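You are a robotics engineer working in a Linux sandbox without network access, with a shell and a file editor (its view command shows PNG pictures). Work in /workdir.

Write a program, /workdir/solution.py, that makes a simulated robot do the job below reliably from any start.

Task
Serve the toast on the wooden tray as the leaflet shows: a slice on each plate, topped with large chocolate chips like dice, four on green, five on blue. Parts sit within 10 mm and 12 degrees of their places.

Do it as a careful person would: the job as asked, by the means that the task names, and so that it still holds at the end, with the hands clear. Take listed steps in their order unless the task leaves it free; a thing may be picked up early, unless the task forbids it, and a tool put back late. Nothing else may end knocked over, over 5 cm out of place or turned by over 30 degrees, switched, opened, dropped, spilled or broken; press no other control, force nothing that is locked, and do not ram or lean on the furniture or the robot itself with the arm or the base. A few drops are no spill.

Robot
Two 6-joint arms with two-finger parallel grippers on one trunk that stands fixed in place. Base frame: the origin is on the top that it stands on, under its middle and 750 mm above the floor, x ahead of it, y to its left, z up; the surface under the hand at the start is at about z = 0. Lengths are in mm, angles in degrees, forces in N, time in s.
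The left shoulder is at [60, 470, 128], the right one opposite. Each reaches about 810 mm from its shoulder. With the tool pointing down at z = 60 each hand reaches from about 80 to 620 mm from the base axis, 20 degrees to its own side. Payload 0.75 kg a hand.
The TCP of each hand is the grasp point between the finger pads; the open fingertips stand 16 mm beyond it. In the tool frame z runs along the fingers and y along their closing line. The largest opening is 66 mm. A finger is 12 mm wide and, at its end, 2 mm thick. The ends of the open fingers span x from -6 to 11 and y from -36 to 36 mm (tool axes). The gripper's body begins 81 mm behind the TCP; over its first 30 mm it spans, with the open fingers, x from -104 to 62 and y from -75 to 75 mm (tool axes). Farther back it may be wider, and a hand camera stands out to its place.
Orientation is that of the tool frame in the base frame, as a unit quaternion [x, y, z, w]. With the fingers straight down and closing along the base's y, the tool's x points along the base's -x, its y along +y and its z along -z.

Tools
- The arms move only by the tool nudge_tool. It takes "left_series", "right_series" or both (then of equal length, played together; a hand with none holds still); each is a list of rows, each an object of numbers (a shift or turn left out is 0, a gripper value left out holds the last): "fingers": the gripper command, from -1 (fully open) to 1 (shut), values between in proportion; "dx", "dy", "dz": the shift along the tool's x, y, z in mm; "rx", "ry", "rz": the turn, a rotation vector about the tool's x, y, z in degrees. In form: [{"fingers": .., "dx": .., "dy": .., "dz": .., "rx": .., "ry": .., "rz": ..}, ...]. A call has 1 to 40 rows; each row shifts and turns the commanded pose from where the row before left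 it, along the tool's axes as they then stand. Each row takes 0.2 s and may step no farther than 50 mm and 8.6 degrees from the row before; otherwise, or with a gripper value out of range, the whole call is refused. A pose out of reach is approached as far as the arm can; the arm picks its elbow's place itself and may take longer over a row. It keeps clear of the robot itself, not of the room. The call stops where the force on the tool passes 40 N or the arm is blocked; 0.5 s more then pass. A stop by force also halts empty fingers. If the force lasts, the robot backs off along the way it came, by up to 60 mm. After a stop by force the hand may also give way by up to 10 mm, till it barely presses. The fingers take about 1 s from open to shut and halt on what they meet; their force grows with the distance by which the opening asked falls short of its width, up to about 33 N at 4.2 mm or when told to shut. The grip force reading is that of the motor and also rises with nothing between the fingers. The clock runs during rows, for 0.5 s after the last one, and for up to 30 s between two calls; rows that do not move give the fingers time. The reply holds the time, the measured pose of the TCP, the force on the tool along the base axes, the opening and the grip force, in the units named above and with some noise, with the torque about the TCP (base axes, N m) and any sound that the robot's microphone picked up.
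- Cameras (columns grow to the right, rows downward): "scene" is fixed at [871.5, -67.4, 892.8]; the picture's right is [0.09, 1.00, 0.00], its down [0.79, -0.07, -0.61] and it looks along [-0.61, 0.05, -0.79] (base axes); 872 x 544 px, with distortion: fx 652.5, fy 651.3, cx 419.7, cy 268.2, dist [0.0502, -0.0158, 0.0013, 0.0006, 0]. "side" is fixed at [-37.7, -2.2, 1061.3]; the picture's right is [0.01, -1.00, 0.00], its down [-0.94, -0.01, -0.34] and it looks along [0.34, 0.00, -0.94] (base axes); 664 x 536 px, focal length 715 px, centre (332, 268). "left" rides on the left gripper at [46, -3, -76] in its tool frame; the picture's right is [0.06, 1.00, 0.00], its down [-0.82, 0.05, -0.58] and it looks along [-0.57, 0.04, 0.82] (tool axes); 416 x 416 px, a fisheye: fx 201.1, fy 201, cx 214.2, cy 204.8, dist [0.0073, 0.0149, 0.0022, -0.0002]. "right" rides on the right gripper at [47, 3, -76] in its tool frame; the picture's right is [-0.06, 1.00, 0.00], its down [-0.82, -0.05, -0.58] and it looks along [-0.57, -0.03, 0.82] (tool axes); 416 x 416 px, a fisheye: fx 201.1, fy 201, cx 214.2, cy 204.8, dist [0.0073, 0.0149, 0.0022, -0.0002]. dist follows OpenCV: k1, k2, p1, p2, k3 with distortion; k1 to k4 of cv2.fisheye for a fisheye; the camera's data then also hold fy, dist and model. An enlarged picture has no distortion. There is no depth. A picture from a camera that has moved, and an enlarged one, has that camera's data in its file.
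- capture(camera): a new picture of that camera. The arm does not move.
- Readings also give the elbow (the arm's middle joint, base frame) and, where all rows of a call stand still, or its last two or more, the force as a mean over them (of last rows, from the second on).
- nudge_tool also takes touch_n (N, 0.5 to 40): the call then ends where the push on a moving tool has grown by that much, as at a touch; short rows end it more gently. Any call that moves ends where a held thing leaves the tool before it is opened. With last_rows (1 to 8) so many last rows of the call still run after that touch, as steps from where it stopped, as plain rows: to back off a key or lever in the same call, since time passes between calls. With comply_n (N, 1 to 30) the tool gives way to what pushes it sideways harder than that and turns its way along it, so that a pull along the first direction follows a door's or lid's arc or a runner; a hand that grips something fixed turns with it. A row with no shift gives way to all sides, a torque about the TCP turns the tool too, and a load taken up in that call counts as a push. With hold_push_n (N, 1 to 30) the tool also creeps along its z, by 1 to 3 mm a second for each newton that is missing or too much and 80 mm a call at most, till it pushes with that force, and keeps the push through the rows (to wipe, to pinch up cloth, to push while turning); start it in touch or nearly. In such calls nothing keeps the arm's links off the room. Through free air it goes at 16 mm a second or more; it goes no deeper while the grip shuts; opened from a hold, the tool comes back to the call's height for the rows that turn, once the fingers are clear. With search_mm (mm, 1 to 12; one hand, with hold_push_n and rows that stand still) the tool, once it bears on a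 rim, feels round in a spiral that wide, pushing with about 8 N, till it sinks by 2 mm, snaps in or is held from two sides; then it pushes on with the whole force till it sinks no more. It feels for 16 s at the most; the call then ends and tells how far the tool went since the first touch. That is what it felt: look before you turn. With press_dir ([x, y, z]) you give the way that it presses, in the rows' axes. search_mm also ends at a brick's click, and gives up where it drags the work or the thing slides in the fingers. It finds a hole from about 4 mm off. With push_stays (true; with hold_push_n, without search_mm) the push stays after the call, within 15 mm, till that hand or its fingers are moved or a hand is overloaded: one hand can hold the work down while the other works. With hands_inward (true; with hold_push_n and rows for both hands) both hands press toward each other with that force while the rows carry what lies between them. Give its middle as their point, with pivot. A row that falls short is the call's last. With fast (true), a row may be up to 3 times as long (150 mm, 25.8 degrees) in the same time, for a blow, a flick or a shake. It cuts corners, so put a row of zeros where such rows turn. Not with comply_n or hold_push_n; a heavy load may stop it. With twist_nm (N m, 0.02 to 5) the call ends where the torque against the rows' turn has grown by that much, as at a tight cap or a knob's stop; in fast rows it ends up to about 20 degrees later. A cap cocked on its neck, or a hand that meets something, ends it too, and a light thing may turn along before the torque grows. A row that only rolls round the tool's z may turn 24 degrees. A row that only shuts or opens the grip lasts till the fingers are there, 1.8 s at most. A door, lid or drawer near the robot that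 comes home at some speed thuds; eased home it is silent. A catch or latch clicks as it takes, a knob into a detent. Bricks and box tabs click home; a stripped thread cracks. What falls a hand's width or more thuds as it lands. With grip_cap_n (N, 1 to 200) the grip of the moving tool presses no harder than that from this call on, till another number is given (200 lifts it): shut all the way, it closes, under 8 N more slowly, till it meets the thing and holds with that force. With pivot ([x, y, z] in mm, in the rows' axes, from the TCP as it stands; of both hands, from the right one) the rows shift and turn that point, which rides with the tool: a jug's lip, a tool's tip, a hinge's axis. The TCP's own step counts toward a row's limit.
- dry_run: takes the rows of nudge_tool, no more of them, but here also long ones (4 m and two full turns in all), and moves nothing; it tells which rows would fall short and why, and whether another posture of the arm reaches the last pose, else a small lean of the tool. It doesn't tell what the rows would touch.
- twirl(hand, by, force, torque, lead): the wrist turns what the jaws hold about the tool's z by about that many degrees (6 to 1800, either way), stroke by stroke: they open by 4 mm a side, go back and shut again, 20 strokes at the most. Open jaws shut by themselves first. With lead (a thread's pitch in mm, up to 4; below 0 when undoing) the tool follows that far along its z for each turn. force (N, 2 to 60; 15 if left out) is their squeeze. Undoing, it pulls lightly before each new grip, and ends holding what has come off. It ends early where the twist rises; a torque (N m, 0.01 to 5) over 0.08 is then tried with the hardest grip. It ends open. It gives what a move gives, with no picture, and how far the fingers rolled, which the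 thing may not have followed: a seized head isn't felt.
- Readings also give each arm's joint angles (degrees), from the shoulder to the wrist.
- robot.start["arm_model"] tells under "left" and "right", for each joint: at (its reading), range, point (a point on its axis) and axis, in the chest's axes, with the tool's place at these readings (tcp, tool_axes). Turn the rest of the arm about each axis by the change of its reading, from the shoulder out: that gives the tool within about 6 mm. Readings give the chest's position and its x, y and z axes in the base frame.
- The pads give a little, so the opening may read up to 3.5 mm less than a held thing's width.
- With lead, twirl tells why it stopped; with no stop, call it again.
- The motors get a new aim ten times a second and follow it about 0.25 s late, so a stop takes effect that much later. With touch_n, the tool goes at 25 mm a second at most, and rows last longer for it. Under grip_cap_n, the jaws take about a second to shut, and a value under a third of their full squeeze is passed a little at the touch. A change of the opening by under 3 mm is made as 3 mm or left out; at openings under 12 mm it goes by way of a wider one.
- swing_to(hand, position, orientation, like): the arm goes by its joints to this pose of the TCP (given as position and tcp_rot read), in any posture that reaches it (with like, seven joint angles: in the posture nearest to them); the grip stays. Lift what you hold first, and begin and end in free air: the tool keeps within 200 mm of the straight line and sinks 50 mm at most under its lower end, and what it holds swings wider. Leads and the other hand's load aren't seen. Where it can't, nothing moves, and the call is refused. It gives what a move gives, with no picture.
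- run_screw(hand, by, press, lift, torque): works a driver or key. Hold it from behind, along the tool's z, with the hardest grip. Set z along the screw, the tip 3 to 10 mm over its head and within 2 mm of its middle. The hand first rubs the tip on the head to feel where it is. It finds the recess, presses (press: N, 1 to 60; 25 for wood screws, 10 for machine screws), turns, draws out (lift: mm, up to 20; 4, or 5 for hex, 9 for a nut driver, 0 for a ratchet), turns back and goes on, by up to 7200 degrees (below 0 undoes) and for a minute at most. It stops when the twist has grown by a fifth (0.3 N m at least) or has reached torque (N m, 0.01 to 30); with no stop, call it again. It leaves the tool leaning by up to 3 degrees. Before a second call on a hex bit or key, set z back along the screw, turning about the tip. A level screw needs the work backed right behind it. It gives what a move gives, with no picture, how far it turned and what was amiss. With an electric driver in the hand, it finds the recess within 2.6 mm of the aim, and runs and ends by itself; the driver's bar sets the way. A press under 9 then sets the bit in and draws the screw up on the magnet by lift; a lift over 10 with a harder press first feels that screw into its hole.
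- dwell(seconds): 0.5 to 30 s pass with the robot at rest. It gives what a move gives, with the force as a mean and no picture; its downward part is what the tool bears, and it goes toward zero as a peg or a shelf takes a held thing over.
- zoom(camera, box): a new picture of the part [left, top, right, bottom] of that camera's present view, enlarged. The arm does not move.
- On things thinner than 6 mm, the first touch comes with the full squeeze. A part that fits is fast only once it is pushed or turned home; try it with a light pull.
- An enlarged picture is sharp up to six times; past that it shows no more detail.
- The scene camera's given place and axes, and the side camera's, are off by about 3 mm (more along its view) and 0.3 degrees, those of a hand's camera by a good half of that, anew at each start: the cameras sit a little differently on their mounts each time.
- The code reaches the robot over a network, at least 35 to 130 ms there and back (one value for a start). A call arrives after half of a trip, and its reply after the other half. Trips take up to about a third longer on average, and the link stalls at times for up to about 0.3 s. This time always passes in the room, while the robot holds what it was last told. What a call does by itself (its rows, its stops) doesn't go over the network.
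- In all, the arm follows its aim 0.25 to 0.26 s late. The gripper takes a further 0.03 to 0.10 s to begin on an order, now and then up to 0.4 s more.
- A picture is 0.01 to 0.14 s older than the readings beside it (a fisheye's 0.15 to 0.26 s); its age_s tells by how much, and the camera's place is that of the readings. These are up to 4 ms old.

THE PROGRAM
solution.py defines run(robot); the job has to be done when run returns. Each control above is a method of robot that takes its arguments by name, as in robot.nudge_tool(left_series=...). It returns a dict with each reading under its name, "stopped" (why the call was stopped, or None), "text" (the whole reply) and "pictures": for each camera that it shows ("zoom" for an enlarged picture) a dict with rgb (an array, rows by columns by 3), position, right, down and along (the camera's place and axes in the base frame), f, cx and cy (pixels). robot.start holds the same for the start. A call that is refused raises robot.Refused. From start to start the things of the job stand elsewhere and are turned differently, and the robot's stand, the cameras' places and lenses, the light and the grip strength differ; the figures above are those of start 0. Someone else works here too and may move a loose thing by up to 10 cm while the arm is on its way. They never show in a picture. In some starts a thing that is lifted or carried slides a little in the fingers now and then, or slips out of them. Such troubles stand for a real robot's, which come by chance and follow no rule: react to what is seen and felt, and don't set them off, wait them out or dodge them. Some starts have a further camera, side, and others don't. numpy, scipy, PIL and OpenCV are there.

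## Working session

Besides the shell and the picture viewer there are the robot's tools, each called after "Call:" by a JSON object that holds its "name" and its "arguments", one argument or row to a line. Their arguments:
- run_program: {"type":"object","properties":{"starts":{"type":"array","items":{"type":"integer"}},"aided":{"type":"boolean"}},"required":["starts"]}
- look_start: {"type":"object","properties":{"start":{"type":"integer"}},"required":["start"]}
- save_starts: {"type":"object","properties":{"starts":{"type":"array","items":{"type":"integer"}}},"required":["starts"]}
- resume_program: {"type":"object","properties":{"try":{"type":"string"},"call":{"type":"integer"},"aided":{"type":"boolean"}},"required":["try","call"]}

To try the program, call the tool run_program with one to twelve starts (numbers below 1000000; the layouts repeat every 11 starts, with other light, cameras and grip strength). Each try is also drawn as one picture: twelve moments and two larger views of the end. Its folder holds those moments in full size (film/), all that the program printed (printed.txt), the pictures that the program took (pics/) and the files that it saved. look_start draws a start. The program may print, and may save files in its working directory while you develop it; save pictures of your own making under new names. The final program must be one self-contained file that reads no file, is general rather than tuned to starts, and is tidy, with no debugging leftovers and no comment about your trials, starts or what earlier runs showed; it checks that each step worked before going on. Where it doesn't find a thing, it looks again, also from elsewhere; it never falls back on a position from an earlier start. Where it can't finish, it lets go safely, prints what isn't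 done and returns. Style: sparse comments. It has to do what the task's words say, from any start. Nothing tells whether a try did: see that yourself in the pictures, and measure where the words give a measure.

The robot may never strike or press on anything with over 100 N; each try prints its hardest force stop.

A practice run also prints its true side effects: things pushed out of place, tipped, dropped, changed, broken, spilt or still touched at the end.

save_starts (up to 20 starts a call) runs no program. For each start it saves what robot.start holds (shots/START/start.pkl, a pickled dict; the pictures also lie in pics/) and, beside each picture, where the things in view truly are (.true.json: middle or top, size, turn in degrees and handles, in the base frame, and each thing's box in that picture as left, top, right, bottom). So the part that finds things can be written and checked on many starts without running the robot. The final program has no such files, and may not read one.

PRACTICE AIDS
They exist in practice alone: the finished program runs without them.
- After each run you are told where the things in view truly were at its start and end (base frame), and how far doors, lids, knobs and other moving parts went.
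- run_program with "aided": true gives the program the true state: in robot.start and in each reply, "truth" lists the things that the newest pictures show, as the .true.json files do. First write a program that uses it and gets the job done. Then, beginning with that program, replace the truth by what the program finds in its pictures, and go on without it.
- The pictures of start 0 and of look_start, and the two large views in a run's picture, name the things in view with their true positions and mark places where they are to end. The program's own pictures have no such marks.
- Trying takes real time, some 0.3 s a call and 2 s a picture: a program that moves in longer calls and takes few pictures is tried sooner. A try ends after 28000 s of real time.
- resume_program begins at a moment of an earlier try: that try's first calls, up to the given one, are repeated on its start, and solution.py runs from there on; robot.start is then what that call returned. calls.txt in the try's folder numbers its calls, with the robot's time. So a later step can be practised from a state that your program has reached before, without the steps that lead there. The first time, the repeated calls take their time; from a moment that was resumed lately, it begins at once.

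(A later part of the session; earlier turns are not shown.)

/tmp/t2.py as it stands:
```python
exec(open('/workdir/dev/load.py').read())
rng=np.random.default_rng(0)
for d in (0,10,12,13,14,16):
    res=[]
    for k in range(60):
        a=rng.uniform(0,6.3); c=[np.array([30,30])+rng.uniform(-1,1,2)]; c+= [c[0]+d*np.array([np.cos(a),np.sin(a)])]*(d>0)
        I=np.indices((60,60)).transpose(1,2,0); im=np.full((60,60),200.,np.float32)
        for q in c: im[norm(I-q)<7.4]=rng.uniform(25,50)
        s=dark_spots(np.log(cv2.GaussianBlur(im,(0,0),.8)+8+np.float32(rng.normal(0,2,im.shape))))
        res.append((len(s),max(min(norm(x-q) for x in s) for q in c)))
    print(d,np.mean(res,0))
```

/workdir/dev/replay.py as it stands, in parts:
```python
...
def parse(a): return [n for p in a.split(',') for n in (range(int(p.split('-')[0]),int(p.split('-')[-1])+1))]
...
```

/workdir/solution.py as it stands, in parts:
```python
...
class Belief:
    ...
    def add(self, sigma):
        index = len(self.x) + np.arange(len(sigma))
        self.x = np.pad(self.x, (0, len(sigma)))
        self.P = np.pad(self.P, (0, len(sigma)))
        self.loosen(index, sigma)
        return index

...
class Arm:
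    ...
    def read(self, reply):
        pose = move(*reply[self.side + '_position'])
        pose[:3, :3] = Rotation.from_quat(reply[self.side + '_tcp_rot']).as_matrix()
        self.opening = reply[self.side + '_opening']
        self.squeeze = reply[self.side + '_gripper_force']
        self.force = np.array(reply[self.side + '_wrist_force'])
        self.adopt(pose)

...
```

View /workdir/runs/064_start208/film.png

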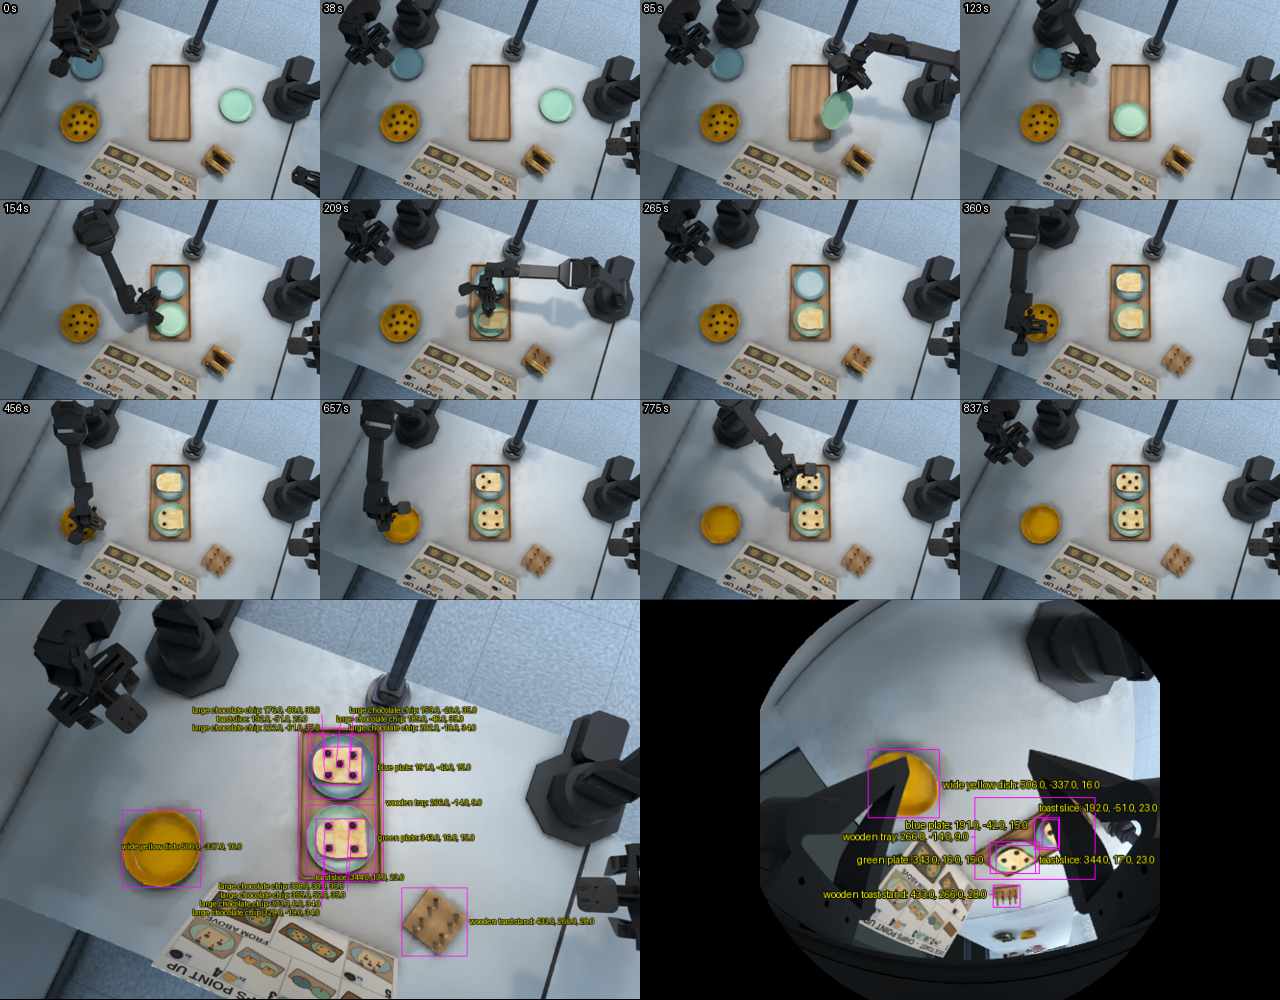

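```bash
cd /workdir; cp -r src src_064; cat src/30_vision.py src/40_arm.py
```

```text
# Pictures

def silhouette(points, step):
    """Points along the outline of a convex body as seen from the origin, and their tangents."""
    rays = unit(points)
    axis = unit(rays.mean(0))
    for _ in range(60):
        worst = np.argmin(rays @ axis)
        if rays[worst] @ axis > 0.15:
            break
        axis = unit(axis + 0.1 * rays[worst])
    across = unit(np.cross(axis, np.eye(3)[np.argmin(abs(axis))]))
    flat = np.c_[rays @ across, rays @ np.cross(axis, across)]
    flat /= np.maximum(rays @ axis, 0.02)[:, None]
    order = cv2.convexHull(np.float32(1000 * flat), returnPoints=False)[:, 0]
    corners = points[np.r_[order, order[0]]]
    sides = np.diff(corners, axis=0)
    ends = np.r_[0, np.cumsum(norm(sides))]
    along = np.arange(step / 2, ends[-1], step)
    side = np.searchsorted(ends, along) - 1
    tangents = unit(sides)[side]
    return corners[side] + tangents * (along - ends[side])[:, None], tangents


def sample(image, pixels):
    pixels = np.float32(pixels)
    return cv2.remap(image, pixels[..., 0], pixels[..., 1], cv2.INTER_LINEAR)


def camera_pose(picture):
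    u, _, v = np.linalg.svd(np.c_[picture['right'], picture['down'], picture['along']])
    pose = move(*picture['position'])
    pose[:3, :3] = u @ v
    return pose


class Camera(Frame):
    def __init__(self, belief, name, pose, sigma, arm=None):
        super().__init__(belief, pose, sigma, arm)
        self.name = name
        self.white = None

    def opposite(self):
        return not self.parent and self.at()[0, 2] < 0


class View:
    """A picture as colour maps that shadows change little."""

    def __init__(self, camera, picture):
        self.camera = camera
        self.lens = picture
        rgb = cv2.GaussianBlur(np.float32(picture['rgb']), (0, 0), 0.7)
        self.bright = rgb.max(2)
        self.pale = np.clip((rgb[..., 0] - 215) / 40, 0, 1)
        self.glare = np.float32(rgb.min(2) > 240)
        self.inside = np.zeros(self.bright.shape, np.uint8)
        self.inside[2:-2, 2:-2] = 1
        if picture.get('model') == 'fisheye':
            rows, columns = np.indices(self.bright.shape)
            far = np.hypot(columns - picture['cx'], rows - picture['cy']) > 1.07 * picture['f']
            self.inside[far] = 0
        log = np.log(rgb + 8)
        green = log[..., 1] - (log[..., 0] + log[..., 2]) / 2
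        warm = (log[..., 0] - log[..., 2]) / 2
        if camera.white is None:
            grey = (self.bright > 90) & (abs(green) < 0.1) & (abs(warm) < 0.25)
            likeness = grey * (1 + self.cover([apply(inv(camera.at()), Table.hulls[0])], 0))
            camera.white = [np.median(c[likeness == likeness.max()]) for c in (green, warm)]
        self.green = green - np.float32(camera.white[0])
        self.warm = warm - np.float32(camera.white[1])
        self.glaze = self.green - np.maximum(self.warm, self.warm / 4)
        self.on_tray = self.bare_tray = 0

    def toast(self, pale):
        wood = np.clip((0.24 * self.warm - self.green) / 0.03, 0, 1) * self.bare_tray
        return (2 * self.warm - self.green + pale / 4) * (1 - wood)

    def colour(self, name):
        """About 1 on a thing of that colour and 0 around it."""
        if name == 'glaze':
            return np.clip(self.glaze, -0.1, 0.2) / 0.1
        if name == 'yellow':
            return np.clip(self.warm, 0, 0.7) / 0.5
        if name == 'toast':
            return np.clip(self.toast(self.pale), -0.3, 1.2) / 0.4
        if name == 'dark':
            return 1 - np.minimum(self.bright, 200) / 100
        return np.clip(self.warm, -0.1, 0.45) / 0.3

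    def evidence(self, name):
        """From -1 where the colour is not that one to 1 where it is."""
        if name == 'glaze':
            burnt_out = np.minimum(self.bright - 250, 0) / 15
            level = np.maximum((self.glaze - 0.05 + 0.08 * self.on_tray) / 0.04, burnt_out)
        elif name == 'yellow':
            level = np.minimum((self.green - 0.11) / 0.05, (self.warm - 0.2) / 0.1)
        elif name == 'toast':
            level = (self.toast(self.pale * self.on_tray) - 0.12) / 0.12
        elif name == 'print':
            level = (cv2.morphologyEx(self.warm, cv2.MORPH_CLOSE, np.ones((9, 9))) - 0.21) / 0.07
        else:
            level = (self.warm - 0.17) / 0.08
        return np.clip(level, -1, 1)

    def pixels(self, points):
        lens = self.lens
        k = lens.get('dist')
        if lens.get('model') == 'fisheye':
            r = np.hypot(points[:, 0], points[:, 1]) + 1e-9
            t = np.arctan2(r, points[:, 2])
            t *= np.polyval([k[3], k[2], k[1], k[0], 1], t * t)
            flat = points[:, :2] * (t / r)[:, None]
        else:
            flat = np.clip(points[:, :2] / np.maximum(points[:, 2:], 1), -5, 5)
            if k is not None:
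                a, b = flat.T
                r = np.minimum(a * a + b * b, 2)
                gain = np.polyval([k[4], k[1], k[0], 1], r) + 2 * (k[2] * b + k[3] * a)
                flat = flat * gain[:, None] + r[:, None] * [k[3], k[2]]
        return flat * [lens['f'], lens.get('fy', lens['f'])] + [lens['cx'], lens['cy']]

    def cover(self, bodies, margin):
        """The pixels on convex bodies, which are given in the camera's frame."""
        mask = np.zeros_like(self.inside)
        for body in bodies:
            if unit(body)[:, 2].max() > 0.1:
                outline = np.int32(np.round(self.pixels(silhouette(body, 4)[0])))
                cv2.fillPoly(mask, [outline], 1)
                if margin:
                    cv2.polylines(mask, [outline], True, 1, 2 * margin)
        return mask

    def outline(self, hulls, pose):
        """Outline points in the thing's frame, with their pixels and outward normals."""
        bodies = [apply(pose, hull) for hull in hulls]
        parts = []
        for body in bodies:
            points, tangents = silhouette(body, 1.0)
            pixels = self.pixels(points)
            steps = self.pixels(points + tangents) - pixels
            keep = np.diff(np.floor(np.cumsum(norm(steps)) / 3), prepend=0) > 0
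            others = [other for other in bodies if other is not body]
            free = self.inside > self.cover(others, 2)
            keep &= sample(np.float32(free), pixels[None])[0] > 0.99
            parts.append((points[keep], pixels[keep], unit(steps[keep])[:, ::-1] * [1, -1]))
        points, pixels, normals = map(np.vstack, zip(*parts))
        return apply(inv(pose), points), pixels, normals


def find_edges(colour, usable, pixels, normals, reach):
    """How far along each normal the colour falls off; NaN where it does not."""
    offsets = np.arange(-reach - 4, reach + 4.1, 0.5)
    lines = pixels[:, None] + offsets[:, None] * normals[:, None]
    taps = np.arange(-6, 7)
    kernel = -np.sign(taps) if reach > 4 else -taps * np.exp(-taps ** 2 / 10)
    kernel = np.float32(kernel / kernel[kernel > 0].sum())[None]
    fall = cv2.filter2D(sample(colour, lines), -1, kernel, borderType=cv2.BORDER_REPLICATE)
    clear = cv2.erode(sample(usable, lines), np.ones((1, 9))) > 0.99
    score = np.minimum(fall, 1.5) * (1 - 0.3 * abs(offsets) / reach)
    score[~clear | (abs(offsets) > reach)] = 0
    rows = np.arange(len(pixels))
    best = np.clip(score.argmax(1), 4, len(offsets) - 5)
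    found = score[rows, best] > 0.35
    best += np.argmax([fall[rows, best + d] for d in range(-3, 4)], 0) - 3
    a, b, c = (fall[rows, best + d] for d in (-1, 0, 1))
    peak = offsets[best] + np.clip((a - c) / np.minimum(a - 2 * b + c, -1e-6), -2, 2) / 4
    return np.where(found, peak, np.nan), clear[:, len(offsets) // 2]


# Support is the share of the visible outline that edges bear out, glare counting neither way;
# count is its length in points.
Fit = collections.namedtuple('Fit', 'pose information support count')


def fit_outline(view, thing, pose, spread, usable):
    """Fit a thing's pose in the camera's frame to the edges in the picture."""
    hulls, colour = thing.shapes(), view.colour(thing.colour)
    prior = np.linalg.inv(spread)
    shift, reach = np.zeros(6), None
    for last in range(14, -1, -1):
        points, pixels, normals = view.outline(hulls, pose @ twist(shift))
        if len(points) < 12:
            return Fit(pose, None, 0.0, 0)

        def across(v):
            return ((view.pixels(apply(pose @ twist(v), points)) - pixels) * normals).sum(1)

        slope = linearise(across, shift, range(6 - thing.symmetric))[1]
        if reach is None:
            sigma = np.sqrt(((slope @ spread) * slope).sum(1))
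            reach = np.clip(np.round(2.5 * np.percentile(sigma, 80)), 5, 45)
        edges, visible = find_edges(colour, usable, pixels, normals, reach)
        found = ~np.isnan(edges)
        edges, slope = edges[found], slope[found]
        scale, step = max(reach / 4, 0.7), np.zeros(6)
        for width in (3, 2, 1.4, 1, 1):
            weight = 1 / (1 + ((edges - slope @ step) / (width * scale)) ** 2) ** 2
            weight /= scale ** 2 * max(2, weight.sum() / 60)
            information = slope.T @ (slope * weight[:, None])
            step = np.linalg.solve(information + prior, slope.T @ (weight * edges) - prior @ shift)
        shift = shift + step
        if reach <= 3 and (abs(slope @ step) < 0.5).all():
            break
        if last < 6 or (abs(slope @ step) < reach / 3).all():
            reach = max(3, np.floor(reach * 0.6))
    common = slope.T @ weight
    information -= np.outer(common, common) / (weight.sum() + 1 / 0.3 ** 2)
    size = norm(np.vstack(hulls)).max()
    floor = np.diag(np.square([0.3] * 3 + [np.degrees(0.4 / size)] * 3))
    information = np.linalg.solve(np.eye(6) + information @ floor, information)
    credit = 0.45 * visible * sample(view.glare, pixels[None])[0]
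    credit[np.flatnonzero(found)[abs(edges - slope @ step) < 1.6]] = 1
    support = credit.sum() / max(visible.sum(), 1)
    return Fit(pose @ twist(shift), information, support, visible.sum())


def search(thing, views, usable, near, reach, frame=move()):
    """The pose near another, level in the frame, whose marks fit the views' colours best."""
    cell, rim, height = 5.0, 45, near[2, 3]
    spans = np.broadcast_to(reach, 2) + rim * cell
    xs, ys = (np.arange(c - span, c + span, cell) for c, span in zip(near[:2, 3], spans))
    plane = grid(xs, ys, [height])
    maps = [np.dstack([v.evidence(thing.colour) * u, u]) for v, u in zip(views, usable)]

    @functools.cache
    def layer(level):
        total = 0
        for view, image in zip(views, maps):
            points = apply(inv(view.camera.at()) @ frame, plane + [0, 0, level])
            total = total + sample(image, view.pixels(points).reshape(len(xs), len(ys), 2))
        return total[..., 0] / np.maximum(total[..., 1], 1)

    def agreement(marks):
        cells, levels = np.int32(np.round(marks[:, :2] / cell)), np.round(marks[:, 2])
        size, total = abs(cells).max(), 0
        for level in np.unique(levels):
            kernel = np.zeros((2 * size + 1,) * 2, np.float32)
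            np.add.at(kernel, tuple(cells[levels == level].T + size), 1 / len(marks))
            total = total + cv2.filter2D(layer(level), -1, kernel)
        return total[rim:-rim, rim:-rim]

    best, pose = -np.inf, None
    for yaw in np.add(thing.yaws, bearing(near[:, 0])):
        score = np.min([sign * agreement(apply(Rz(yaw), m)) for m, sign in thing.template()], 0)
        if score.max() > best:
            i, j = np.unravel_index(score.argmax(), score.shape)
            best, pose = score.max(), move(xs[i + rim], ys[j + rim], height) @ Rz(yaw)
    return frame @ pose, best


def round_kernel(size):
    return cv2.getStructuringElement(cv2.MORPH_ELLIPSE, (size, size))


def dark_spots(shade, contrast):
    """The middles of chip-sized dark spots in a map of log lightness with 1 mm cells."""
    shade, core = np.pad(shade, 14, 'edge'), round_kernel(15)
    inner, smooth = cv2.filter2D(shade, -1, core / core.sum()), cv2.blur(shade, (3, 3))
    steps = np.int32(np.round(ring(13, 0, 12)[:, :2]))
    around = np.sort([np.roll(smooth, step, (0, 1)) for step in steps], 0)[3]
    depth = np.minimum(cv2.morphologyEx(shade, cv2.MORPH_BLACKHAT, round_kernel(25)), 0.7)
    filled = cv2.filter2D(depth, -1, core / core.sum())
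    peaks = (filled == cv2.dilate(filled, round_kernel(9))) & (around - inner > contrast)
    cells, spots = [], []
    for cell in sorted(np.argwhere(peaks[14:-14, 14:-14]) + 14, key=lambda c: -filled[tuple(c)]):
        if all(norm(cell - other) > 9 for other in cells):
            cells.append(cell)
    for i, j in cells:
        dark = np.argwhere(shade[i - 11:i + 12, j - 11:j + 12] < (around[i, j] + inner[i, j]) / 2)
        dark += [i - 11, j - 11]
        nearest = norm(dark[:, None] - cells).min(1)
        spots.append(dark[norm(dark - [i, j]) <= np.minimum(nearest, 11)].mean(0) - 14)
    return spots


def chip_misfits(view, pose):
    """How badly the outline of a chip at this pose in the camera's frame fits each way to lie."""
    rays, steps = ring(1, 0, 32), np.arange(0, 13, 0.25)
    points = apply(pose @ move(z=4), (rays[:, None] * steps[:, None]).reshape(-1, 3))
    lightness = view.bright * np.exp(3 * view.green)
    profiles = sample(lightness, view.pixels(points).reshape(len(rays), -1, 2))
    dark = np.median(profiles[:, steps < 5])
    profiles = np.maximum.accumulate(profiles * (steps >= 4), 1)
    around = profiles[:, -1]
    edge = dark + 0.28 * (np.minimum(around, np.median(around)) - dark)
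    rays, clear = rays[:, :2], around > 1.5 * dark + 5
    outline = (rays * 0.25 * (profiles < edge[:, None]).sum(1)[:, None])[clear]
    eye = inv(pose)[:3, 3]
    bodies = np.array([apply(lie, Chip.hulls[0]) for lie in Chip.lies])
    extents = ((bodies[..., :2] - bodies[..., 2:] * eye[:2] / eye[2]) @ rays.T).max(1)
    extents -= extents @ rays @ rays.T * 2 / len(rays)
    misses = (outline @ rays.T - extents[:, None]).max(2)
    free = np.c_[rays, np.ones(len(rays))][clear]
    misses -= misses @ free @ np.linalg.solve(free.T @ free + np.diag([0.1, 0.1, 30]), free.T)
    return np.minimum(misses ** 2, 4).sum(1) / len(rays)


# The arms

UPPER_ARM, FOREARM, HAND, BEND = 305.9, 300.0, 199.7, 11.31
JOINT_LOW = np.array([-165, -95, 35, -165, 14, -165])
JOINT_HIGH = np.array([165, 62, 160, 165, 120, 165])
DRIFT = np.array([0.12, 0.18, 0.15, 0.15, 0.15, 0.2])
FULLY_OPEN = 66.0
NO_CAP = 200
STILL = {'dx': 0.0}
TIP = np.array([4.3, 0.0, 16.0])
PINCH = TIP - [0, 0, 7]
HAND_BOXES = [((-30, -75, -111), (30, 75, -81)), ((-104, -22, -152), (-55, 22, -108)),
              ((40, -14, -95), (62, 14, -68)), ((-55, -35, -200), (40, 35, -111))]
LINK_BOXES = [((-35, -35, 130), (35, 35, UPPER_ARM + 35)), ((-35, -35, 0), (35, 35, FOREARM + 25))]
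SHOULDER_BOX = ((-50, -45, -40), (35, 45, 130))
STANDS = [np.vstack([ring(85, 0, 8), ring(55, 130, 8)]) + [60, y, 0] for y in (-470, 470)]
STANDS += [np.vstack([ring(40, 0, 8) + [15, 0, 0], ring(20, 650, 8) - [170, 0, 0]])]


def box_points(low, high, step):
    axes = [np.linspace(a, b, int(np.ceil((b - a) / step)) + 1) for a, b in zip(low, high)]
    points = grid(*axes)
    return points[((points == low) | (points == high)).sum(1) >= 2]


HAND_POINTS = np.vstack([box_points(*box, 25) for box in HAND_BOXES])
LINK_POINTS = [box_points(*box, 70) for box in LINK_BOXES]


def finger_pair(opening, depths):
    """Corners of both fingers at these distances behind their tips."""
    finger = np.vstack([grid((-0.4 - 0.18 * d, 9 + 0.26 * d), (0, 2.3 + 0.22 * d), [TIP[2] - d])
                        for d in depths]) + [0, opening / 2, 0]
    return [finger, finger * [1, -1, 1]]


def link_poses(base, q):
    upper = base @ Rz(q[0]) @ Ry(q[1] + BEND)
    fore = upper @ move(z=UPPER_ARM) @ Ry(q[2] - BEND)
    return upper, fore, fore @ move(z=FOREARM) @ Rz(q[3]) @ Ry(q[4]) @ Rz(q[5]) @ move(z=HAND)


def joint_angles(base, pose):
    """Out of reach they come out beyond the limits."""
    pose = inv(base) @ pose
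    wrist = pose[:3, 3] - HAND * pose[:3, 2]
    c = (wrist @ wrist - UPPER_ARM ** 2 - FOREARM ** 2) / (2 * UPPER_ARM * FOREARM)
    elbow = math.acos(min(1.0, max(-1.0, c)))
    lean = 90 - bearing((norm(wrist[:2]), wrist[2]))
    lean -= bearing((UPPER_ARM + FOREARM * math.cos(elbow), FOREARM * math.sin(elbow)))
    elbow = math.degrees(elbow)
    M = inv(Rz(bearing(wrist)) @ Ry(lean + elbow)) @ pose
    return np.array([bearing(wrist), lean - BEND, elbow + BEND,
                     bearing(M[:, 2]), tilt(M), bearing((-M[2, 0], M[2, 1]))])


def torques(q):
    """What an arm's own weight puts on each joint, in N m."""
    upper, fore, tool = link_poses(np.eye(4), q)
    elbow, wrist = fore[:3, 3], tool[:3, 3] - HAND * tool[:3, 2]
    hand = 0.9 * 90 * tool[:3, 2]
    lower = hand + 1.3 * (wrist - elbow)
    whole = lower + 2.1 * elbow
    pitch = (fore @ Rz(q[3]))[:3, 1]
    pairs = (whole, upper[:3, 1]), (lower, upper[:3, 1]), (hand, fore[:3, 2]), (hand, pitch)
    return 0.0098 * np.array([0] + [m[0] * a[1] - m[1] * a[0] for m, a in pairs] + [0])


class Arm:
    """Joint angles are those of a plain six-joint arm with the wrist bent one way only.

    Readings and commands refer to the nominal base, true poses to the shoulder as it is believed.
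    """

    def __init__(self, robot, belief, side):
        self.robot, self.belief, self.side = robot, belief, side
        self.sign = 1 if side == 'left' else -1
        self.base = move(60, 470 * self.sign, 128)
        self.shoulder = Frame(belief, self.base, [4.5, 4.5, 2, 0.4, 0.4, 0])
        self.offset = belief.add([1.2, 1, 0.6, 3.5, 2, 2.5])
        self.sag = belief.add([0, 0.1, 0.1, 0.3, 0.3, 0])
        self.drift = belief.add(DRIFT)
        self.load, self.grip = None, None
        self.q = None
        self.read(robot.start)
        self.lost()
        picture = robot.start['pictures'][side]
        self.mount = inv(self.nominal(self.q)) @ camera_pose(picture)
        self.camera = Camera(belief, side, self.at() @ self.mount, [1, 1, 2, .2, .2, .2], self)

    def nominal(self, q):
        return link_poses(self.base, q)[2]

    def links(self, q, x=None):
        return link_poses(self.shoulder.at(x), q)

    def joints(self, pose):
        return joint_angles(self.shoulder.at(), pose)

    def error(self, x, weight):
        return x[self.offset] + x[self.drift] + x[self.sag] * weight

    def angles(self, x=None):
        return self.q + self.error(self.belief.x if x is None else x, self.weight)

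    def at(self, x=None):
        return self.links(self.angles(x), x)[2]

    def states(self):
        return set(np.r_[self.offset, self.sag[1:5], self.drift]) | self.shoulder.states()

    def boxes(self):
        upper, fore, tool = self.links(self.angles())
        half = self.opening / 2 + 15
        boxes = [SHOULDER_BOX, *LINK_BOXES, *HAND_BOXES, ((-20, -half, -81), (25, half, 16))]
        return list(zip([upper, upper, fore] + [tool] * 5, boxes))

    def read(self, reply):
        pose = move(*reply[self.side + '_position'])
        pose[:3, :3] = Rotation.from_quat(reply[self.side + '_tcp_rot']).as_matrix()
        self.opening = reply[self.side + '_opening']
        self.squeeze = reply[self.side + '_gripper_force']
        self.force = np.array(reply[self.side + '_wrist_force'])
        self.adopt(pose)

    def adopt(self, reading):
        q = joint_angles(self.base, reading)
        if self.q is not None:
            self.belief.fade(self.drift, math.exp(-norm(wrap(q - self.q)) / 70), DRIFT)
        self.q, self.weight = q, torques(q)

    def lag(self, q, way):
        """How far the command has to lead the joints against sag and friction."""
        load = torques(q)[1]
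        sag = np.array([0, -0.2 - 0.13 * load, -0.35, 0, -0.15, 0])
        return sag + way * [0.15, 0.13 + 0.083 * abs(load), 0.4, 0.1, 0.25, 0.1]

    def lost(self):
        """After a stop, the robot's commanded pose is known only roughly."""
        self.way, self.bias = np.zeros(6), np.zeros(6)
        self.aim = self.nominal(self.q + self.lag(self.q, self.way))
        self.synced = False

    def sync(self):
        if not self.synced:
            orientation = Rotation.from_matrix(self.aim[:3, :3]).as_quat().tolist()
            try:
                self.read(self.robot.swing_to(hand=self.side, position=self.aim[:3, 3].tolist(),
                                              orientation=orientation))
                self.synced = True
            except self.robot.Refused:
                pass

    def order(self, rows, **options):
        reply = self.robot.nudge_tool(**{self.side + '_series': rows}, **options)
        self.read(reply)
        reason = reply['stopped'] or 'out of reach' in reply['text'] and 'the arm has fallen short'
        if reason:
            self.lost()
        return reason

    def send(self, rows):
        for i in range(0, len(rows), 40):
            if reason := self.order(rows[i:i + 40]):
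                raise Trouble(reason)

    def rows_to(self, aim):
        count = 1 + int(max(norm(untwist(inv(self.aim) @ aim).reshape(2, 3)) / [45, 8]))
        rows = []
        for left in range(count, 0, -1):
            step = untwist(inv(self.aim) @ aim) / left
            rows.append(dict(zip(('dx', 'dy', 'dz', 'rx', 'ry', 'rz'), step.tolist())))
            self.aim = self.aim @ twist(step)
        return rows

    def follow(self, path, opening=None):
        """Go through true joint angles, one row each."""
        rows, last = [], self.q
        for angles in path:
            wanted = angles - self.error(self.belief.x, torques(angles))
            self.way = np.clip(self.way + (wanted - last) / 0.08, -1, 1)
            rows += self.rows_to(self.nominal(wanted + self.lag(wanted, self.way) + self.bias))
            last = wanted
        if opening is not None:
            rows[0]['fingers'] = 1 - 2 * opening / FULLY_OPEN
        self.send(rows + [STILL])
        if norm(untwist(inv(self.nominal(last)) @ self.nominal(self.q))) > 35:
            self.lost()
            raise Trouble(f'the {self.side} arm has not got where it was sent')
        self.bias = np.clip(self.bias + 0.8 * (last - self.q), -2, 2)

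    def line(self, start, end, step):
        """Joint angles along a straight move that eases in and out."""
        shift, spin = end[:3, 3] - start[:3, 3], untwist(inv(start) @ end)[3:]
        count = 1 + int(1.3 * max(norm(shift), 5 * norm(spin)) / step)
        return [self.joints(move(*t * shift) @ start @ twist(np.r_[0, 0, 0, t * spin]))
                for t in eased(count)]

    def slide(self, pose, step=12, opening=None):
        self.follow(self.line(self.at(), pose, step), opening)

    def settle(self, pose, within=0.8):
        for _ in range(4):
            gap = (self.at() - pose)[:3, 3]
            if norm(gap) < within or self.force @ unit(gap) > 10:
                break
            self.slide(pose)

    def arrive(self, pose, within=0.8):
        """Stop a little short first, so that friction is met the same way at the end."""
        gap = self.at()[:3, 3] - pose[:3, 3]
        if norm(gap) > 9:
            self.slide(move(*6 * unit(gap)) @ pose)
        self.slide(pose)
        self.settle(pose, within)

    def lower(self, pose):
        """Come down to a pose on a hard floor, or to the floor if that is met first."""
        for _ in range(3):
            self.slide(pose)
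            if self.at()[2, 3] < pose[2, 3] + 1 or self.force[2] > 3.5:
                break
        self.relax()

    def relax(self):
        """Stop leaning on whatever the hand has met."""
        for _ in range(3):
            if norm(self.force) < 4:
                break
            aim = move(*at_most(2, self.force / 4)) @ self.aim
            self.bias += joint_angles(self.base, aim) - joint_angles(self.base, self.aim)
            self.send(self.rows_to(aim) + [STILL])

    def fingers(self, opening, force=None):
        options = {'grip_cap_n': force} if force else {}
        self.order([{'fingers': 1 - 2 * opening / FULLY_OPEN}, STILL], **options)

    def hold(self):
        """The force on what is between the fingers, once it has come to rest."""
        forces = []
        while len(forces) < 3 or np.ptp(forces[-3:]) > 2 and len(forces) < 10:
            self.order([STILL])
            forces.append(self.squeeze if self.opening > 1 else 0)
        return np.mean(forces[-3:])

    def holding(self):
        return self.opening > 1 and (self.squeeze > 1 or self.hold() > 0.5)


def eased(count):
    t = np.arange(1, count + 1) / count
    return t - 0.4 * np.sin(2 * np.pi * t) / (2 * np.pi)
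```

```bash
cd /workdir && cat src/50_scene.py src/60_room.py; ./build.sh final; awk 'length>100{print FILENAME": "FNR": "length}' src/*.py; python3 -m pyflakes solution.py 2>&1 | head; python3 - <<'E'
import re,ast
s=open('/workdir/solution.py').read()
t=ast.parse(s)
names=set()
for n in ast.walk(t):
    if isinstance(n,(ast.FunctionDef,ast.ClassDef)): names.add(n.name)
    if isinstance(n,ast.Name) and isinstance(n.ctx,ast.Store): names.add(n.id)
    if isinstance(n,ast.Attribute) and isinstance(n.ctx,ast.Store): names.add(n.attr)
    if isinstance(n,ast.arg): names.add(n.arg)
    if isinstance(n,ast.alias): names.add(n.asname or n.name)
print([n for n in names if len(re.findall(r'\b'+re.escape(n)+r'\b',s))<2])
E
```

```text
# What is where

class Scene:
    def __init__(self, robot):
        self.robot = robot
        self.belief = belief = Belief()
        self.left, self.right = self.arms = [Arm(robot, belief, s) for s in ('left', 'right')]
        self.fixed = [Camera(belief, name, camera_pose(picture), [2, 2, 4, .25, .25, .25])
                      for name, picture in robot.start['pictures'].items()
                      if name in ('scene', 'side')]
        self.tray = Tray(belief, 'tray')
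        self.plates = {name: Plate(belief, name + ' plate') for name in PLATE_PLACES}
        self.dish = Dish(belief, 'dish')
        self.leaflet = Leaflet(belief, 'leaflet')
        self.rack = Rack(belief, 'rack')
        self.rack.slices = [Slice(belief, 'slice') for _ in SLICE_IN_RACK]
        for toast, pose in zip(self.rack.slices, SLICE_IN_RACK):
            toast.put(pose, np.zeros(6), self.rack)
        self.things = [self.tray, self.dish, *self.plates.values(), self.leaflet, self.rack,
                       *self.rack.slices]
        self.table = Table(belief, 'table')
        self.chip = Chip(belief, 'chip')

    def other(self, arm):
        return self.left if arm is self.right else self.right

    def present(self):
        return [t for t in self.things if t.known or t.parent is self.rack and self.rack.known]

    def view(self, camera):
        time.sleep(0.25)
        picture = self.robot.capture(camera=camera.name)['pictures'][camera.name]
        if camera.parent:
            camera.parent.adopt(camera_pose(picture) @ inv(camera.parent.mount))
        view = View(camera, picture)
        if self.tray.known:
            plates = [plate for plate in self.plates.values() if plate.known]
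            view.on_tray = np.float32(view.cover(self.bodies(view, [self.tray]), 0))
            view.bare_tray = view.on_tray > view.cover(self.bodies(view, plates), 0)
        return view

    def bodies(self, view, things):
        return [apply(inv(view.camera.at()) @ t.at(), hull) for t in things for hull in t.shapes()]

    def robot_mask(self, view, margin=3):
        into = inv(view.camera.at())
        bodies = [apply(into, stand) for stand in STANDS]
        for arm in self.arms:
            if arm is view.camera.parent:
                fingers = finger_pair(arm.opening, (0, 88)) + [grid((-30, 30), (-75, 75), (-81, -70))]
                bodies += [apply(into @ arm.at(), body) for body in fingers]
            else:
                bodies += [apply(into @ T, grid(*zip(*box))) for T, box in arm.boxes()]
        return view.cover(bodies, margin)

    def unhidden(self, view, hidden_by):
        return view.inside > (view.cover(self.bodies(view, hidden_by), 4) | self.robot_mask(view))

    def usable(self, view, hidden_by):
        return np.float32(self.unhidden(view, hidden_by) & (view.bright > 35))

    def over(self, thing):
        return [t for t in self.things if t.known and t is not thing
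                and (t.held(), t.rank) >= (thing.held(), thing.rank)]

    def beside(self, thing):
        return [t for t in self.things
                if t.known and t is not thing and not isinstance(t, thing.lies_on)]

    def sight_fingers(self, view):
        """The fingertips tell how the camera sits on its mount."""
        arm = view.camera.parent
        tips = Thing(self.belief, 'fingertips')
        tips.hulls, tips.colour = finger_pair(arm.opening, (0, 60)), 'dark'
        tips.put(arm.at(), np.zeros(6), arm)
        into = inv(view.camera.at()) @ arm.at()
        roots = view.cover([apply(into, f) for f in finger_pair(arm.opening, (50, 88))], 10)
        self.measure(view, tips, np.float32(view.inside > roots))

    def measure(self, view, thing, usable=None):
        """Fit a thing's outline: True if it is borne out, False if not, None if out of sight."""
        belief, camera = self.belief, view.camera
        states = camera.states() | thing.states()

        def miss(x):
            return untwist(inv(pose) @ inv(camera.at(x)) @ thing.at(x))

        pose = inv(camera.at()) @ thing.at()
        spread = belief.spread(miss, states)[1] + np.diag(np.square([2, 2, 2, .7, .7, .7]))
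        if usable is None:
            usable = self.usable(view, self.over(thing))
        fit = fit_outline(view, thing, pose, spread, usable)
        if fit.count < 25:
            return None
        if fit.support < 0.85 and not thing.held():
            fit = self.refit(view, thing, fit, spread, usable)
        if fit.support < 0.55:
            return False if fit.support < 0.35 else None
        pose = fit.pose
        if belief.surprise(miss, states, fit.information) > 30:
            belief.loosen(thing.index, np.full(6, 10) if thing.held() else thing.play)
            if camera.parent:
                belief.loosen(camera.parent.drift, 2 * DRIFT)
            if belief.surprise(miss, states, fit.information) > 40:
                if not thing.handled:
                    return None
                belief.loosen(thing.index, 2 * (thing.play + ASKEW))
        belief.fuse(miss, states, fit.information)
        if isinstance(thing, Plate):
            pixels = view.pixels(apply(pose, thing.marks[::5]))[None]
            hues = sample(view.green + view.warm, pixels)[sample(usable, pixels) > 0.99]
            thing.hues += hues.tolist()
        return True

    def refit(self, view, thing, fit, spread, usable):
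        """Try again with more leeway, and then wherever nearby the thing may have been moved to."""
        free = self.usable(view, self.beside(thing))
        moved, score = search(thing, [view], [free], thing.at(), 50 if thing.parent else 130)
        for pose in [thing.at()] * int(fit.support < 0.55) + [moved] * int(score > 0.3):
            other = fit_outline(view, thing, inv(view.camera.at()) @ pose,
                                spread + np.diag(np.square(thing.play / 2 + ASKEW / 4)), usable)
            better = other.support * other.count > max(40, 1.1 * fit.support * fit.count)
            if better and other.support > max(0.75, fit.support + 0.12):
                thing.put(pose, thing.play, thing.parent)
                return other
        return fit

    def likeliest(self, thing, guesses, sigma, views):
        """Of guesses at a thing's pose, the fit that the views bear out best, and how well."""
        usable = [self.usable(view, self.over(thing)) for view in views]
        results = []
        for pose in guesses:
            fits = [fit_outline(view, thing, inv(view.camera.at()) @ pose, np.diag(np.square(sigma)), mask)
                    for view, mask in zip(views, usable)]
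            credit = [(fit.support - 0.7) * fit.count for fit in fits]
            i = np.argmax(credit)
            results.append((views[i].camera.at() @ fits[i].pose, sum(credit)))
        return max(results, key=lambda result: result[1])

    def in_plane(self, toast, plane, reach, sigma, views):
        """The likeliest pose of a slice that has slid and rolled within its plane."""
        usable = [self.usable(view, self.over(toast)) for view in views]
        slid = search(toast, views, usable, move(y=-10), reach, plane)[0]
        guesses = [plane] + [slid @ Rz(roll) for roll in range(0, 360, 30)]
        return self.likeliest(toast, guesses, sigma, views)

    def back_in_rack(self, toast, views):
        """A slice that slips out as it is lifted stands in its slot again, or rolls along it."""
        slot = self.rack.at() @ SLICE_IN_RACK[self.rack.slices.index(toast)]
        pose, credit = self.in_plane(toast, slot, (150, 25), [8, 4, 2, 1, 1, 6], views)
        if credit > 8:
            toast.put(pose, np.zeros(6), self.rack)
        return toast.parent is self.rack

    def swung(self, toast):
        """See how a slice sits between the fingers, and tell whether that has changed much."""
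        arm, before, sigma = toast.parent, toast.at(), [5, 5, 3, 1.5, 1.5, 6]
        views = [self.view(c) for c in (arm.camera, *self.fixed, self.other(arm).camera)]
        pose = self.in_plane(toast, before, 65, sigma, views)[0]
        # The hand's own camera sees it edge on, so the others decide.
        old, new = (self.likeliest(toast, [guess], sigma, views[1:])[1] for guess in (before, pose))
        off = inv(before) @ pose if new > old + 12 else move()
        toast.put(before @ move(*off[:2, 3]) @ Rz(bearing(off[:, 0])), [4, 4, 1, 1.5, 1.5, 4], arm)
        for view in views:
            self.measure_all(view)
        return norm(untwist(off)) > 8

    def find(self, thing, views, least):
        """Search the views for a thing, anywhere on the table or, once handled, on others."""
        if thing in self.rack.slices and self.back_in_rack(thing, views):
            return True
        if thing is self.leaflet:
            views = [view for view in views if not view.camera.opposite()]
        usable = [self.usable(view, self.beside(thing)) for view in views]
        pose, score = max((search(thing, views, usable, move(290, 0, height), (390, 560))
                           for height in ((6, 16, 26) if thing.handled else (0,))),
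                          key=lambda result: result[1])
        if score > least:
            play = thing.play + ASKEW * thing.handled
            if thing in self.rack.slices:
                turned = [pose @ Rz(yaw) for yaw in range(0, 360, 30)]
                pose = self.likeliest(thing, turned, play, views)[0]
            thing.put(pose, play)
            verdicts = [thing is self.leaflet or self.measure(view, thing) for view in views]
            thing.known = verdicts.count(True) > verdicts.count(False)
        return thing.known

    def chips_in(self, view, surface):
        """The chips that a view shows on a surface, and a test of what it shows at all."""
        outline, into = surface.hulls[0], inv(view.camera.at()) @ surface.at()
        low, high = outline.min(0)[:2] - 12, outline.max(0)[:2] + 12
        axes = *map(np.arange, low, high), [surface.floor + 4]
        pixels = view.pixels(apply(into, grid(*axes))).reshape(len(axes[0]), -1, 2)
        clear = self.unhidden(view, [t for t in self.over(surface) if t.rank >= Rack.rank])
        shown = cv2.erode(sample(np.float32(clear), pixels), round_kernel(15)) > 0.99
        shown &= sample(view.cover(self.bodies(view, self.over(surface)), 0), pixels) == 0

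        def in_sight(chip):
            steep = unit(inv(into)[:3, 3] - chip)[2] > 0.55
            return steep and within(outline, chip) and shown[tuple(np.int32(chip[:2] - low))]

        # Unlike a shadow, chocolate lacks green.
        green = sample(np.minimum(view.green, 0.25), pixels)
        spots = dark_spots(np.log(sample(view.bright, pixels) + 8) + 2.5 * green, surface.contrast)
        if surface in (self.tray, self.table):
            green = cv2.blur(green, (7, 7))
            spots = [spot for spot in spots if green[tuple(np.int32(spot))] < -0.012]
        return list(filter(in_sight, (surface.ground(low + spot) for spot in spots))), in_sight

    def sight_chips(self, view, surface):
        found, in_sight = self.chips_in(view, surface)
        surface.chips = found + [chip for chip in surface.chips if not in_sight(chip)
                                 and all(norm(chip - other) > 15 for other in found)]

    def sight_strays(self, views, surface):
        """From afar, a chip counts only if most of the views that show its place agree."""
        sightings = [self.chips_in(view, surface) for view in views]
        spots = [chip for found, _ in sightings for chip in found]
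        surface.chips = []
        for spot in spots:
            same = [other for other in spots if norm(other - spot) < 12]
            chances = sum(bool(in_sight(spot)) for _, in_sight in sightings)
            if len(same) > max(1, chances / 2) and all(norm(spot - c) > 15 for c in surface.chips):
                surface.chips.append(np.mean(same, 0))

    def measure_all(self, view):
        return {t: self.measure(view, t) for t in self.things if t.known and t is not self.leaflet}

    def look(self, camera):
        view = self.view(camera)
        return view, self.measure_all(view)


# Ways through the room

GROUND, KEEP_OUT = 'ground', 'keep out'
FIXTURES = [(GROUND, solid(move(z=-500), (2000, 2000, 500))),
            ('stand', solid(move(z=50), (50, 50, 50), 50)),
            ('stand', solid(move(-20, 0, 500), (50, 32, 500), 30))]
FIXTURES += [(kind, solid(move(60, y, z), (r, r, z), r)) for y in (-470, 470) for kind, r, z in
             (('shoulder', 100, 10), ('shoulder', 75, 85), (KEEP_OUT, 130, 12), (KEEP_OUT, 100, 90))]
FIXTURES += [('wall', solid(move(y=y), (2000, 100, 2000))) for y in (-705, 780)]
SAFE_GAP = 8.0


class Room:
    """The room as an arm meets it. Its fingers and its load may touch what is named."""

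    def __init__(self, scene, arm, opening, touching=(), without=(), load=None):
        self.arm = arm
        items = list(FIXTURES)
        for thing in scene.present():
            if thing.parent is not arm and thing not in without:
                items += [(thing, (thing.at() @ T, half, r)) for T, half, r in thing.solids]
        if scene.tray.known:
            items.append((GROUND, solid(scene.tray.at(), (170, 90, TRAY_FLOOR))))
        for T, (low, high) in scene.other(arm).boxes():
            items.append(('arm', solid(T @ move(*np.add(low, high) / 2),
                                       np.subtract(high, low) / 2 + 20)))
        self.into = np.array([inv(s[0]) for _, s in items])
        self.radius = np.array([[s[2]] for _, s in items])
        self.core = np.array([s[1] for _, s in items]) - self.radius * [1, 1, 0]
        load = np.zeros((0, 3)) if load is None else load
        fingers = np.vstack(finger_pair(opening, (0, 7, 14, 21, 28, 36, 45, 60, 75)))
        self.points = np.vstack([load, fingers, HAND_POINTS])
        self.allowance = np.zeros((len(items), len(self.points) + sum(map(len, LINK_POINTS))))
        self.allowance[:, len(load):len(load) + len(fingers)] = SAFE_GAP - 1
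        self.allowance[[owner in touching for owner, _ in items], :len(load) + len(fingers)] = 1e3
        self.allowance[[owner == KEEP_OUT for owner, _ in items], :len(load)] = 1e3

    def distances(self, points):
        local = points @ self.into[:, :3, :3].transpose(0, 2, 1) + self.into[:, None, :3, 3]
        x, y, z = (abs(local) - self.core[:, None]).transpose(2, 0, 1)

        def corner(a, b):
            return np.hypot(np.maximum(a, 0), np.maximum(b, 0)) + np.minimum(np.maximum(a, b), 0)

        return corner(corner(x, y) - self.radius, z)

    def clearance(self, q):
        upper, fore, tool = self.arm.links(q)
        points = np.vstack([apply(tool, self.points), apply(upper, LINK_POINTS[0]),
                            apply(fore, LINK_POINTS[1])])
        return (self.distances(points) + self.allowance).min()

    def ease(self, *poses):
        """From 0 where a pose cannot be taken to 1 where hand and joints have room to spare."""
        angles = [self.arm.joints(pose) for pose in poses]
        bend = min(80 - np.ptp(angles, axis=0).max(), *map(joint_room, angles))
        if bend <= 0:
            return 0.0
        gap = max(0, min(map(self.clearance, angles)) - SAFE_GAP)
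        return (1 - math.exp(-bend / 10)) * (1 - math.exp(-gap / 8))

    def sweep(self, start, end, step):
        """About the shoulder, changing height, reach and lean evenly."""
        arm = self.arm
        a, b = (bearing((pose - arm.base)[:3, 3]) for pose in (start, end))
        first, last = (Rz(-c) @ inv(arm.base) @ pose for c, pose in ((a, start), (b, end)))
        shift, spin = last[:3, 3] - first[:3, 3], untwist(inv(first) @ last)[3:]
        arc = np.radians(b - a) * norm(first[:2, 3] + last[:2, 3]) / 2
        count = 1 + int(max(np.hypot(arc, norm(shift)), 5 * (norm(spin) + abs(b - a))) / step)
        return [arm.joints(arm.base @ Rz(a + t * (b - a)) @ move(*t * shift) @ first
                           @ twist(np.r_[0, 0, 0, t * spin])) for t in eased(count)]

    def unwind(self, start, end, step):
        a, b = self.arm.joints(start), self.arm.joints(end)
        count = 1 + int(norm((b - a) * [9, 7, 7, 5, 5, 5]) / step)
        return [a + t * (b - a) for t in eased(count)]

    def detour(self, via, start, end, step):
        return self.unwind(start, via, step) + self.unwind(via, end, step)

    def route(self, start, end, step):
        """The lowest clear way: up, across and down."""
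        arm = self.arm
        ends = [arm.joints(start), arm.joints(end)]
        gaps = [min(SAFE_GAP, self.clearance(q) - 1) for q in ends]
        bend = min(0, *map(joint_room, ends)) - 3
        ways = list(itertools.product((0, 70, 110, 160, 220, 280, 340), (self.sweep, self.unwind)))
        for height, q, roll, fold in itertools.product((0, 140), ends, ends, (-20, 10, -50)):
            via = arm.links(np.r_[q[0], fold, 70 - fold, roll[3:]])[2]
            ways.append((height, functools.partial(self.detour, via)))
        best, most = None, -12
        for height, across in ways:
            a, b = (move(z=max(0, height - pose[2, 3])) @ pose for pose in (start, end))
            legs = [arm.line(start, a, step), across(a, b, step), arm.line(b, end, step)]
            path = sum(legs, [])
            jump = abs(np.diff(ends[:1] + path, axis=0)).max()
            if min(map(joint_room, path)) < bend or jump > 25:
                continue
            spare = min(gain * (self.clearance(q) - gap) for leg, gap, gain in
                        zip(legs, (gaps[0], 20, gaps[1]), (3, 1, 3)) for q in leg)
            if spare >= 0:
                return path
            if spare > most:
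                best, most = path, spare
        return best


def joint_room(q):
    return min((q - JOINT_LOW).min(), (JOINT_HIGH - q).min())
2074 solution.py
src/50_scene.py: 52: 102
src/50_scene.py: 135: 107
src/60_room.py: 10: 101
src/70_job.py: 120: 108
src/70_job.py: 199: 101
src/70_job.py: 360: 101
src/70_job.py: 392: 101
src/70_job.py: 479: 102
src/70_job.py: 488: 102
src/70_job.py: 494: 104
src/70_job.py: 506: 105
src/70_job.py: 601: 103
src/70_job.py: 624: 103
src/70_job.py: 648: 103
src/70_job.py: 650: 106
python3.13: No module named pyflakes
['run']
```

```bash
cd /workdir && cat dev/ed.py dev/t2.py; for f in src/*.py; do awk -v f=$f 'length>100{print f":"FNR": "$0}' $f; done
```

```text
def sub(f,a,b):
    f=[g for g in __import__('glob').glob('/workdir/src/*.py') if f in g][0] if '/' not in f else f
    s=open(f).read(); assert s.count(a)==1,(f,s.count(a),a); open(f,'w').write(s.replace(a,b))
def between(f,a,b,new):
    f=[g for g in __import__('glob').glob('/workdir/src/*.py') if f in g][0]; s=open(f).read()
    assert s.count(a)==1,(s.count(a),a)
    i=s.index(a); j=s.index(b,i) if b else len(s); open(f,'w').write(s[:i]+new+s[j:])
"""python3 dev/t2.py a-b : finder test on saved starts; prints anomalies"""
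import os; os.environ['OMP_NUM_THREADS']=os.environ['OPENBLAS_NUM_THREADS']='1'
exec(open('/workdir/dev/load.py').read()); cv2.setNumThreads(0)
import multiprocessing as mp
LAY={}
for s in list(range(20))+list(range(100,200)):
    for t in truth(s): LAY.setdefault(s%11,{})[t['name']]=t
_se=search; SC=[]
def search(thing,views,usable,near,reach,*a):
    r=_se(thing,views,usable,near,reach,*a)
    if np.size(reach)>1: SC.append(r)
    return r
def one(s):
    sc=Scene(Shot(s)); cams=[c for c in sc.fixed if c.name!=os.environ.get('SKIP')]+[a.camera for a in sc.arms]; views=[sc.view(c) for c in cams]
    [sc.sight_fingers(v) for v in views if v.camera.parent]
    tr=truth(s); out=[]; scores={}
    for th,key in ((sc.tray,'tray'),(sc.dish,'dish'),(sc.plates['green'],'plate'),(sc.plates['blue'],'plate'),(sc.leaflet,'leaflet'),(sc.rack,'stand')):
        ok=sc.find(th,views,.45); T=th.at() if ok else SC[-1][0]; score=SC[-1][1]
        c=[t for t in tr if key in t['name']]
        if not c: continue
        t=min(c,key=lambda t:norm(T[:2,3]-t['centre'][:2])); d=apply(T,(97*(key=='leaflet'),0,0))[:2]-t['centre'][:2]
        dy=0 if th.symmetric else (bearing(T[:,0])-t['yaw']+45)%90-45
        scores[key]=min(score,scores.get(key,9))
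        if key=='plate' and ok: scores[t['name']]=np.median(th.hues)
        if not ok or norm(d)>(35 if key=='leaflet' else 10) or abs(dy)>6 or score<.55: out.append(f"{t['name']}:{int(ok)} s{score:.2f} {d.round()} {dy:.0f}")
    return s,out,scores
if __name__=='__main__':
    S=[n for p in sys.argv[1].split(',') for n in range(int(p.split('-')[0]),int(p.split('-')[-1])+1)]
    with mp.Pool(2) as p: R=p.map(one,S)
    for s,out,_ in R:
        if out: print(s,' | '.join(out))
    for k in ('tray','dish','plate','leaflet','stand','green plate','blue plate'): print(k,100*np.percentile([r[2][k] for r in R if k in r[2]],[0,5,25,50,95,100]))
src/50_scene.py:52:                 fingers = finger_pair(arm.opening, (0, 88)) + [grid((-30, 30), (-75, 75), (-81, -70))]
src/50_scene.py:135:             fits = [fit_outline(view, thing, inv(view.camera.at()) @ pose, np.diag(np.square(sigma)), mask)
src/60_room.py:10:              (('shoulder', 100, 10), ('shoulder', 75, 85), (KEEP_OUT, 130, 12), (KEEP_OUT, 100, 90))]
src/70_job.py:120:                     surface.toppled.append((chip, bearing(surface.at() @ Chip.lies[misfit.argmin()][:, 2])))
src/70_job.py:199:             room = Room(self, arm, arm.opening, load=arm.load.corners(inv(arm.at()) @ arm.load.at()))
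src/70_job.py:360:         return toast and not toast.held() and norm((toast.at() - self.slice_place(name))[:3, 3]) < 65
src/70_job.py:392:             for side, roll, angle in itertools.product(range(-180, 180, 15), (0, 180), (0, *angles)):
src/70_job.py:479:         planned = apply(inv(self.served[name].at()) @ self.plate_place(name), (*spot, SLICE_ON_PLATE))
src/70_job.py:488:         misses = [norm(chip - self.chip_places(name, spot)).max() for chip in self.served[name].chips]
src/70_job.py:494:         for surface in [*self.served.values(), self.dish, *self.plates.values(), self.tray, self.table]:
src/70_job.py:506:         strict, room = (Room(self, arm, CHIP_OPENING, (GROUND, surface, *more)) for more in ((), served))
src/70_job.py:601:                 for options, way, headings in ((picks, -1, [heading]), (places, 1, range(0, 360, 15))):
src/70_job.py:624:         merits += [best(self.plan_slice(name, t) for t in self.rack.slices).merit for name in standing]
src/70_job.py:648:         """A part is held to well under the tolerance at first, and less strictly with each attempt."""
src/70_job.py:650:             limit, attempts = 0.68 if goal.text in self.accepted else goal.limit, self.attempts[goal.text]
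```

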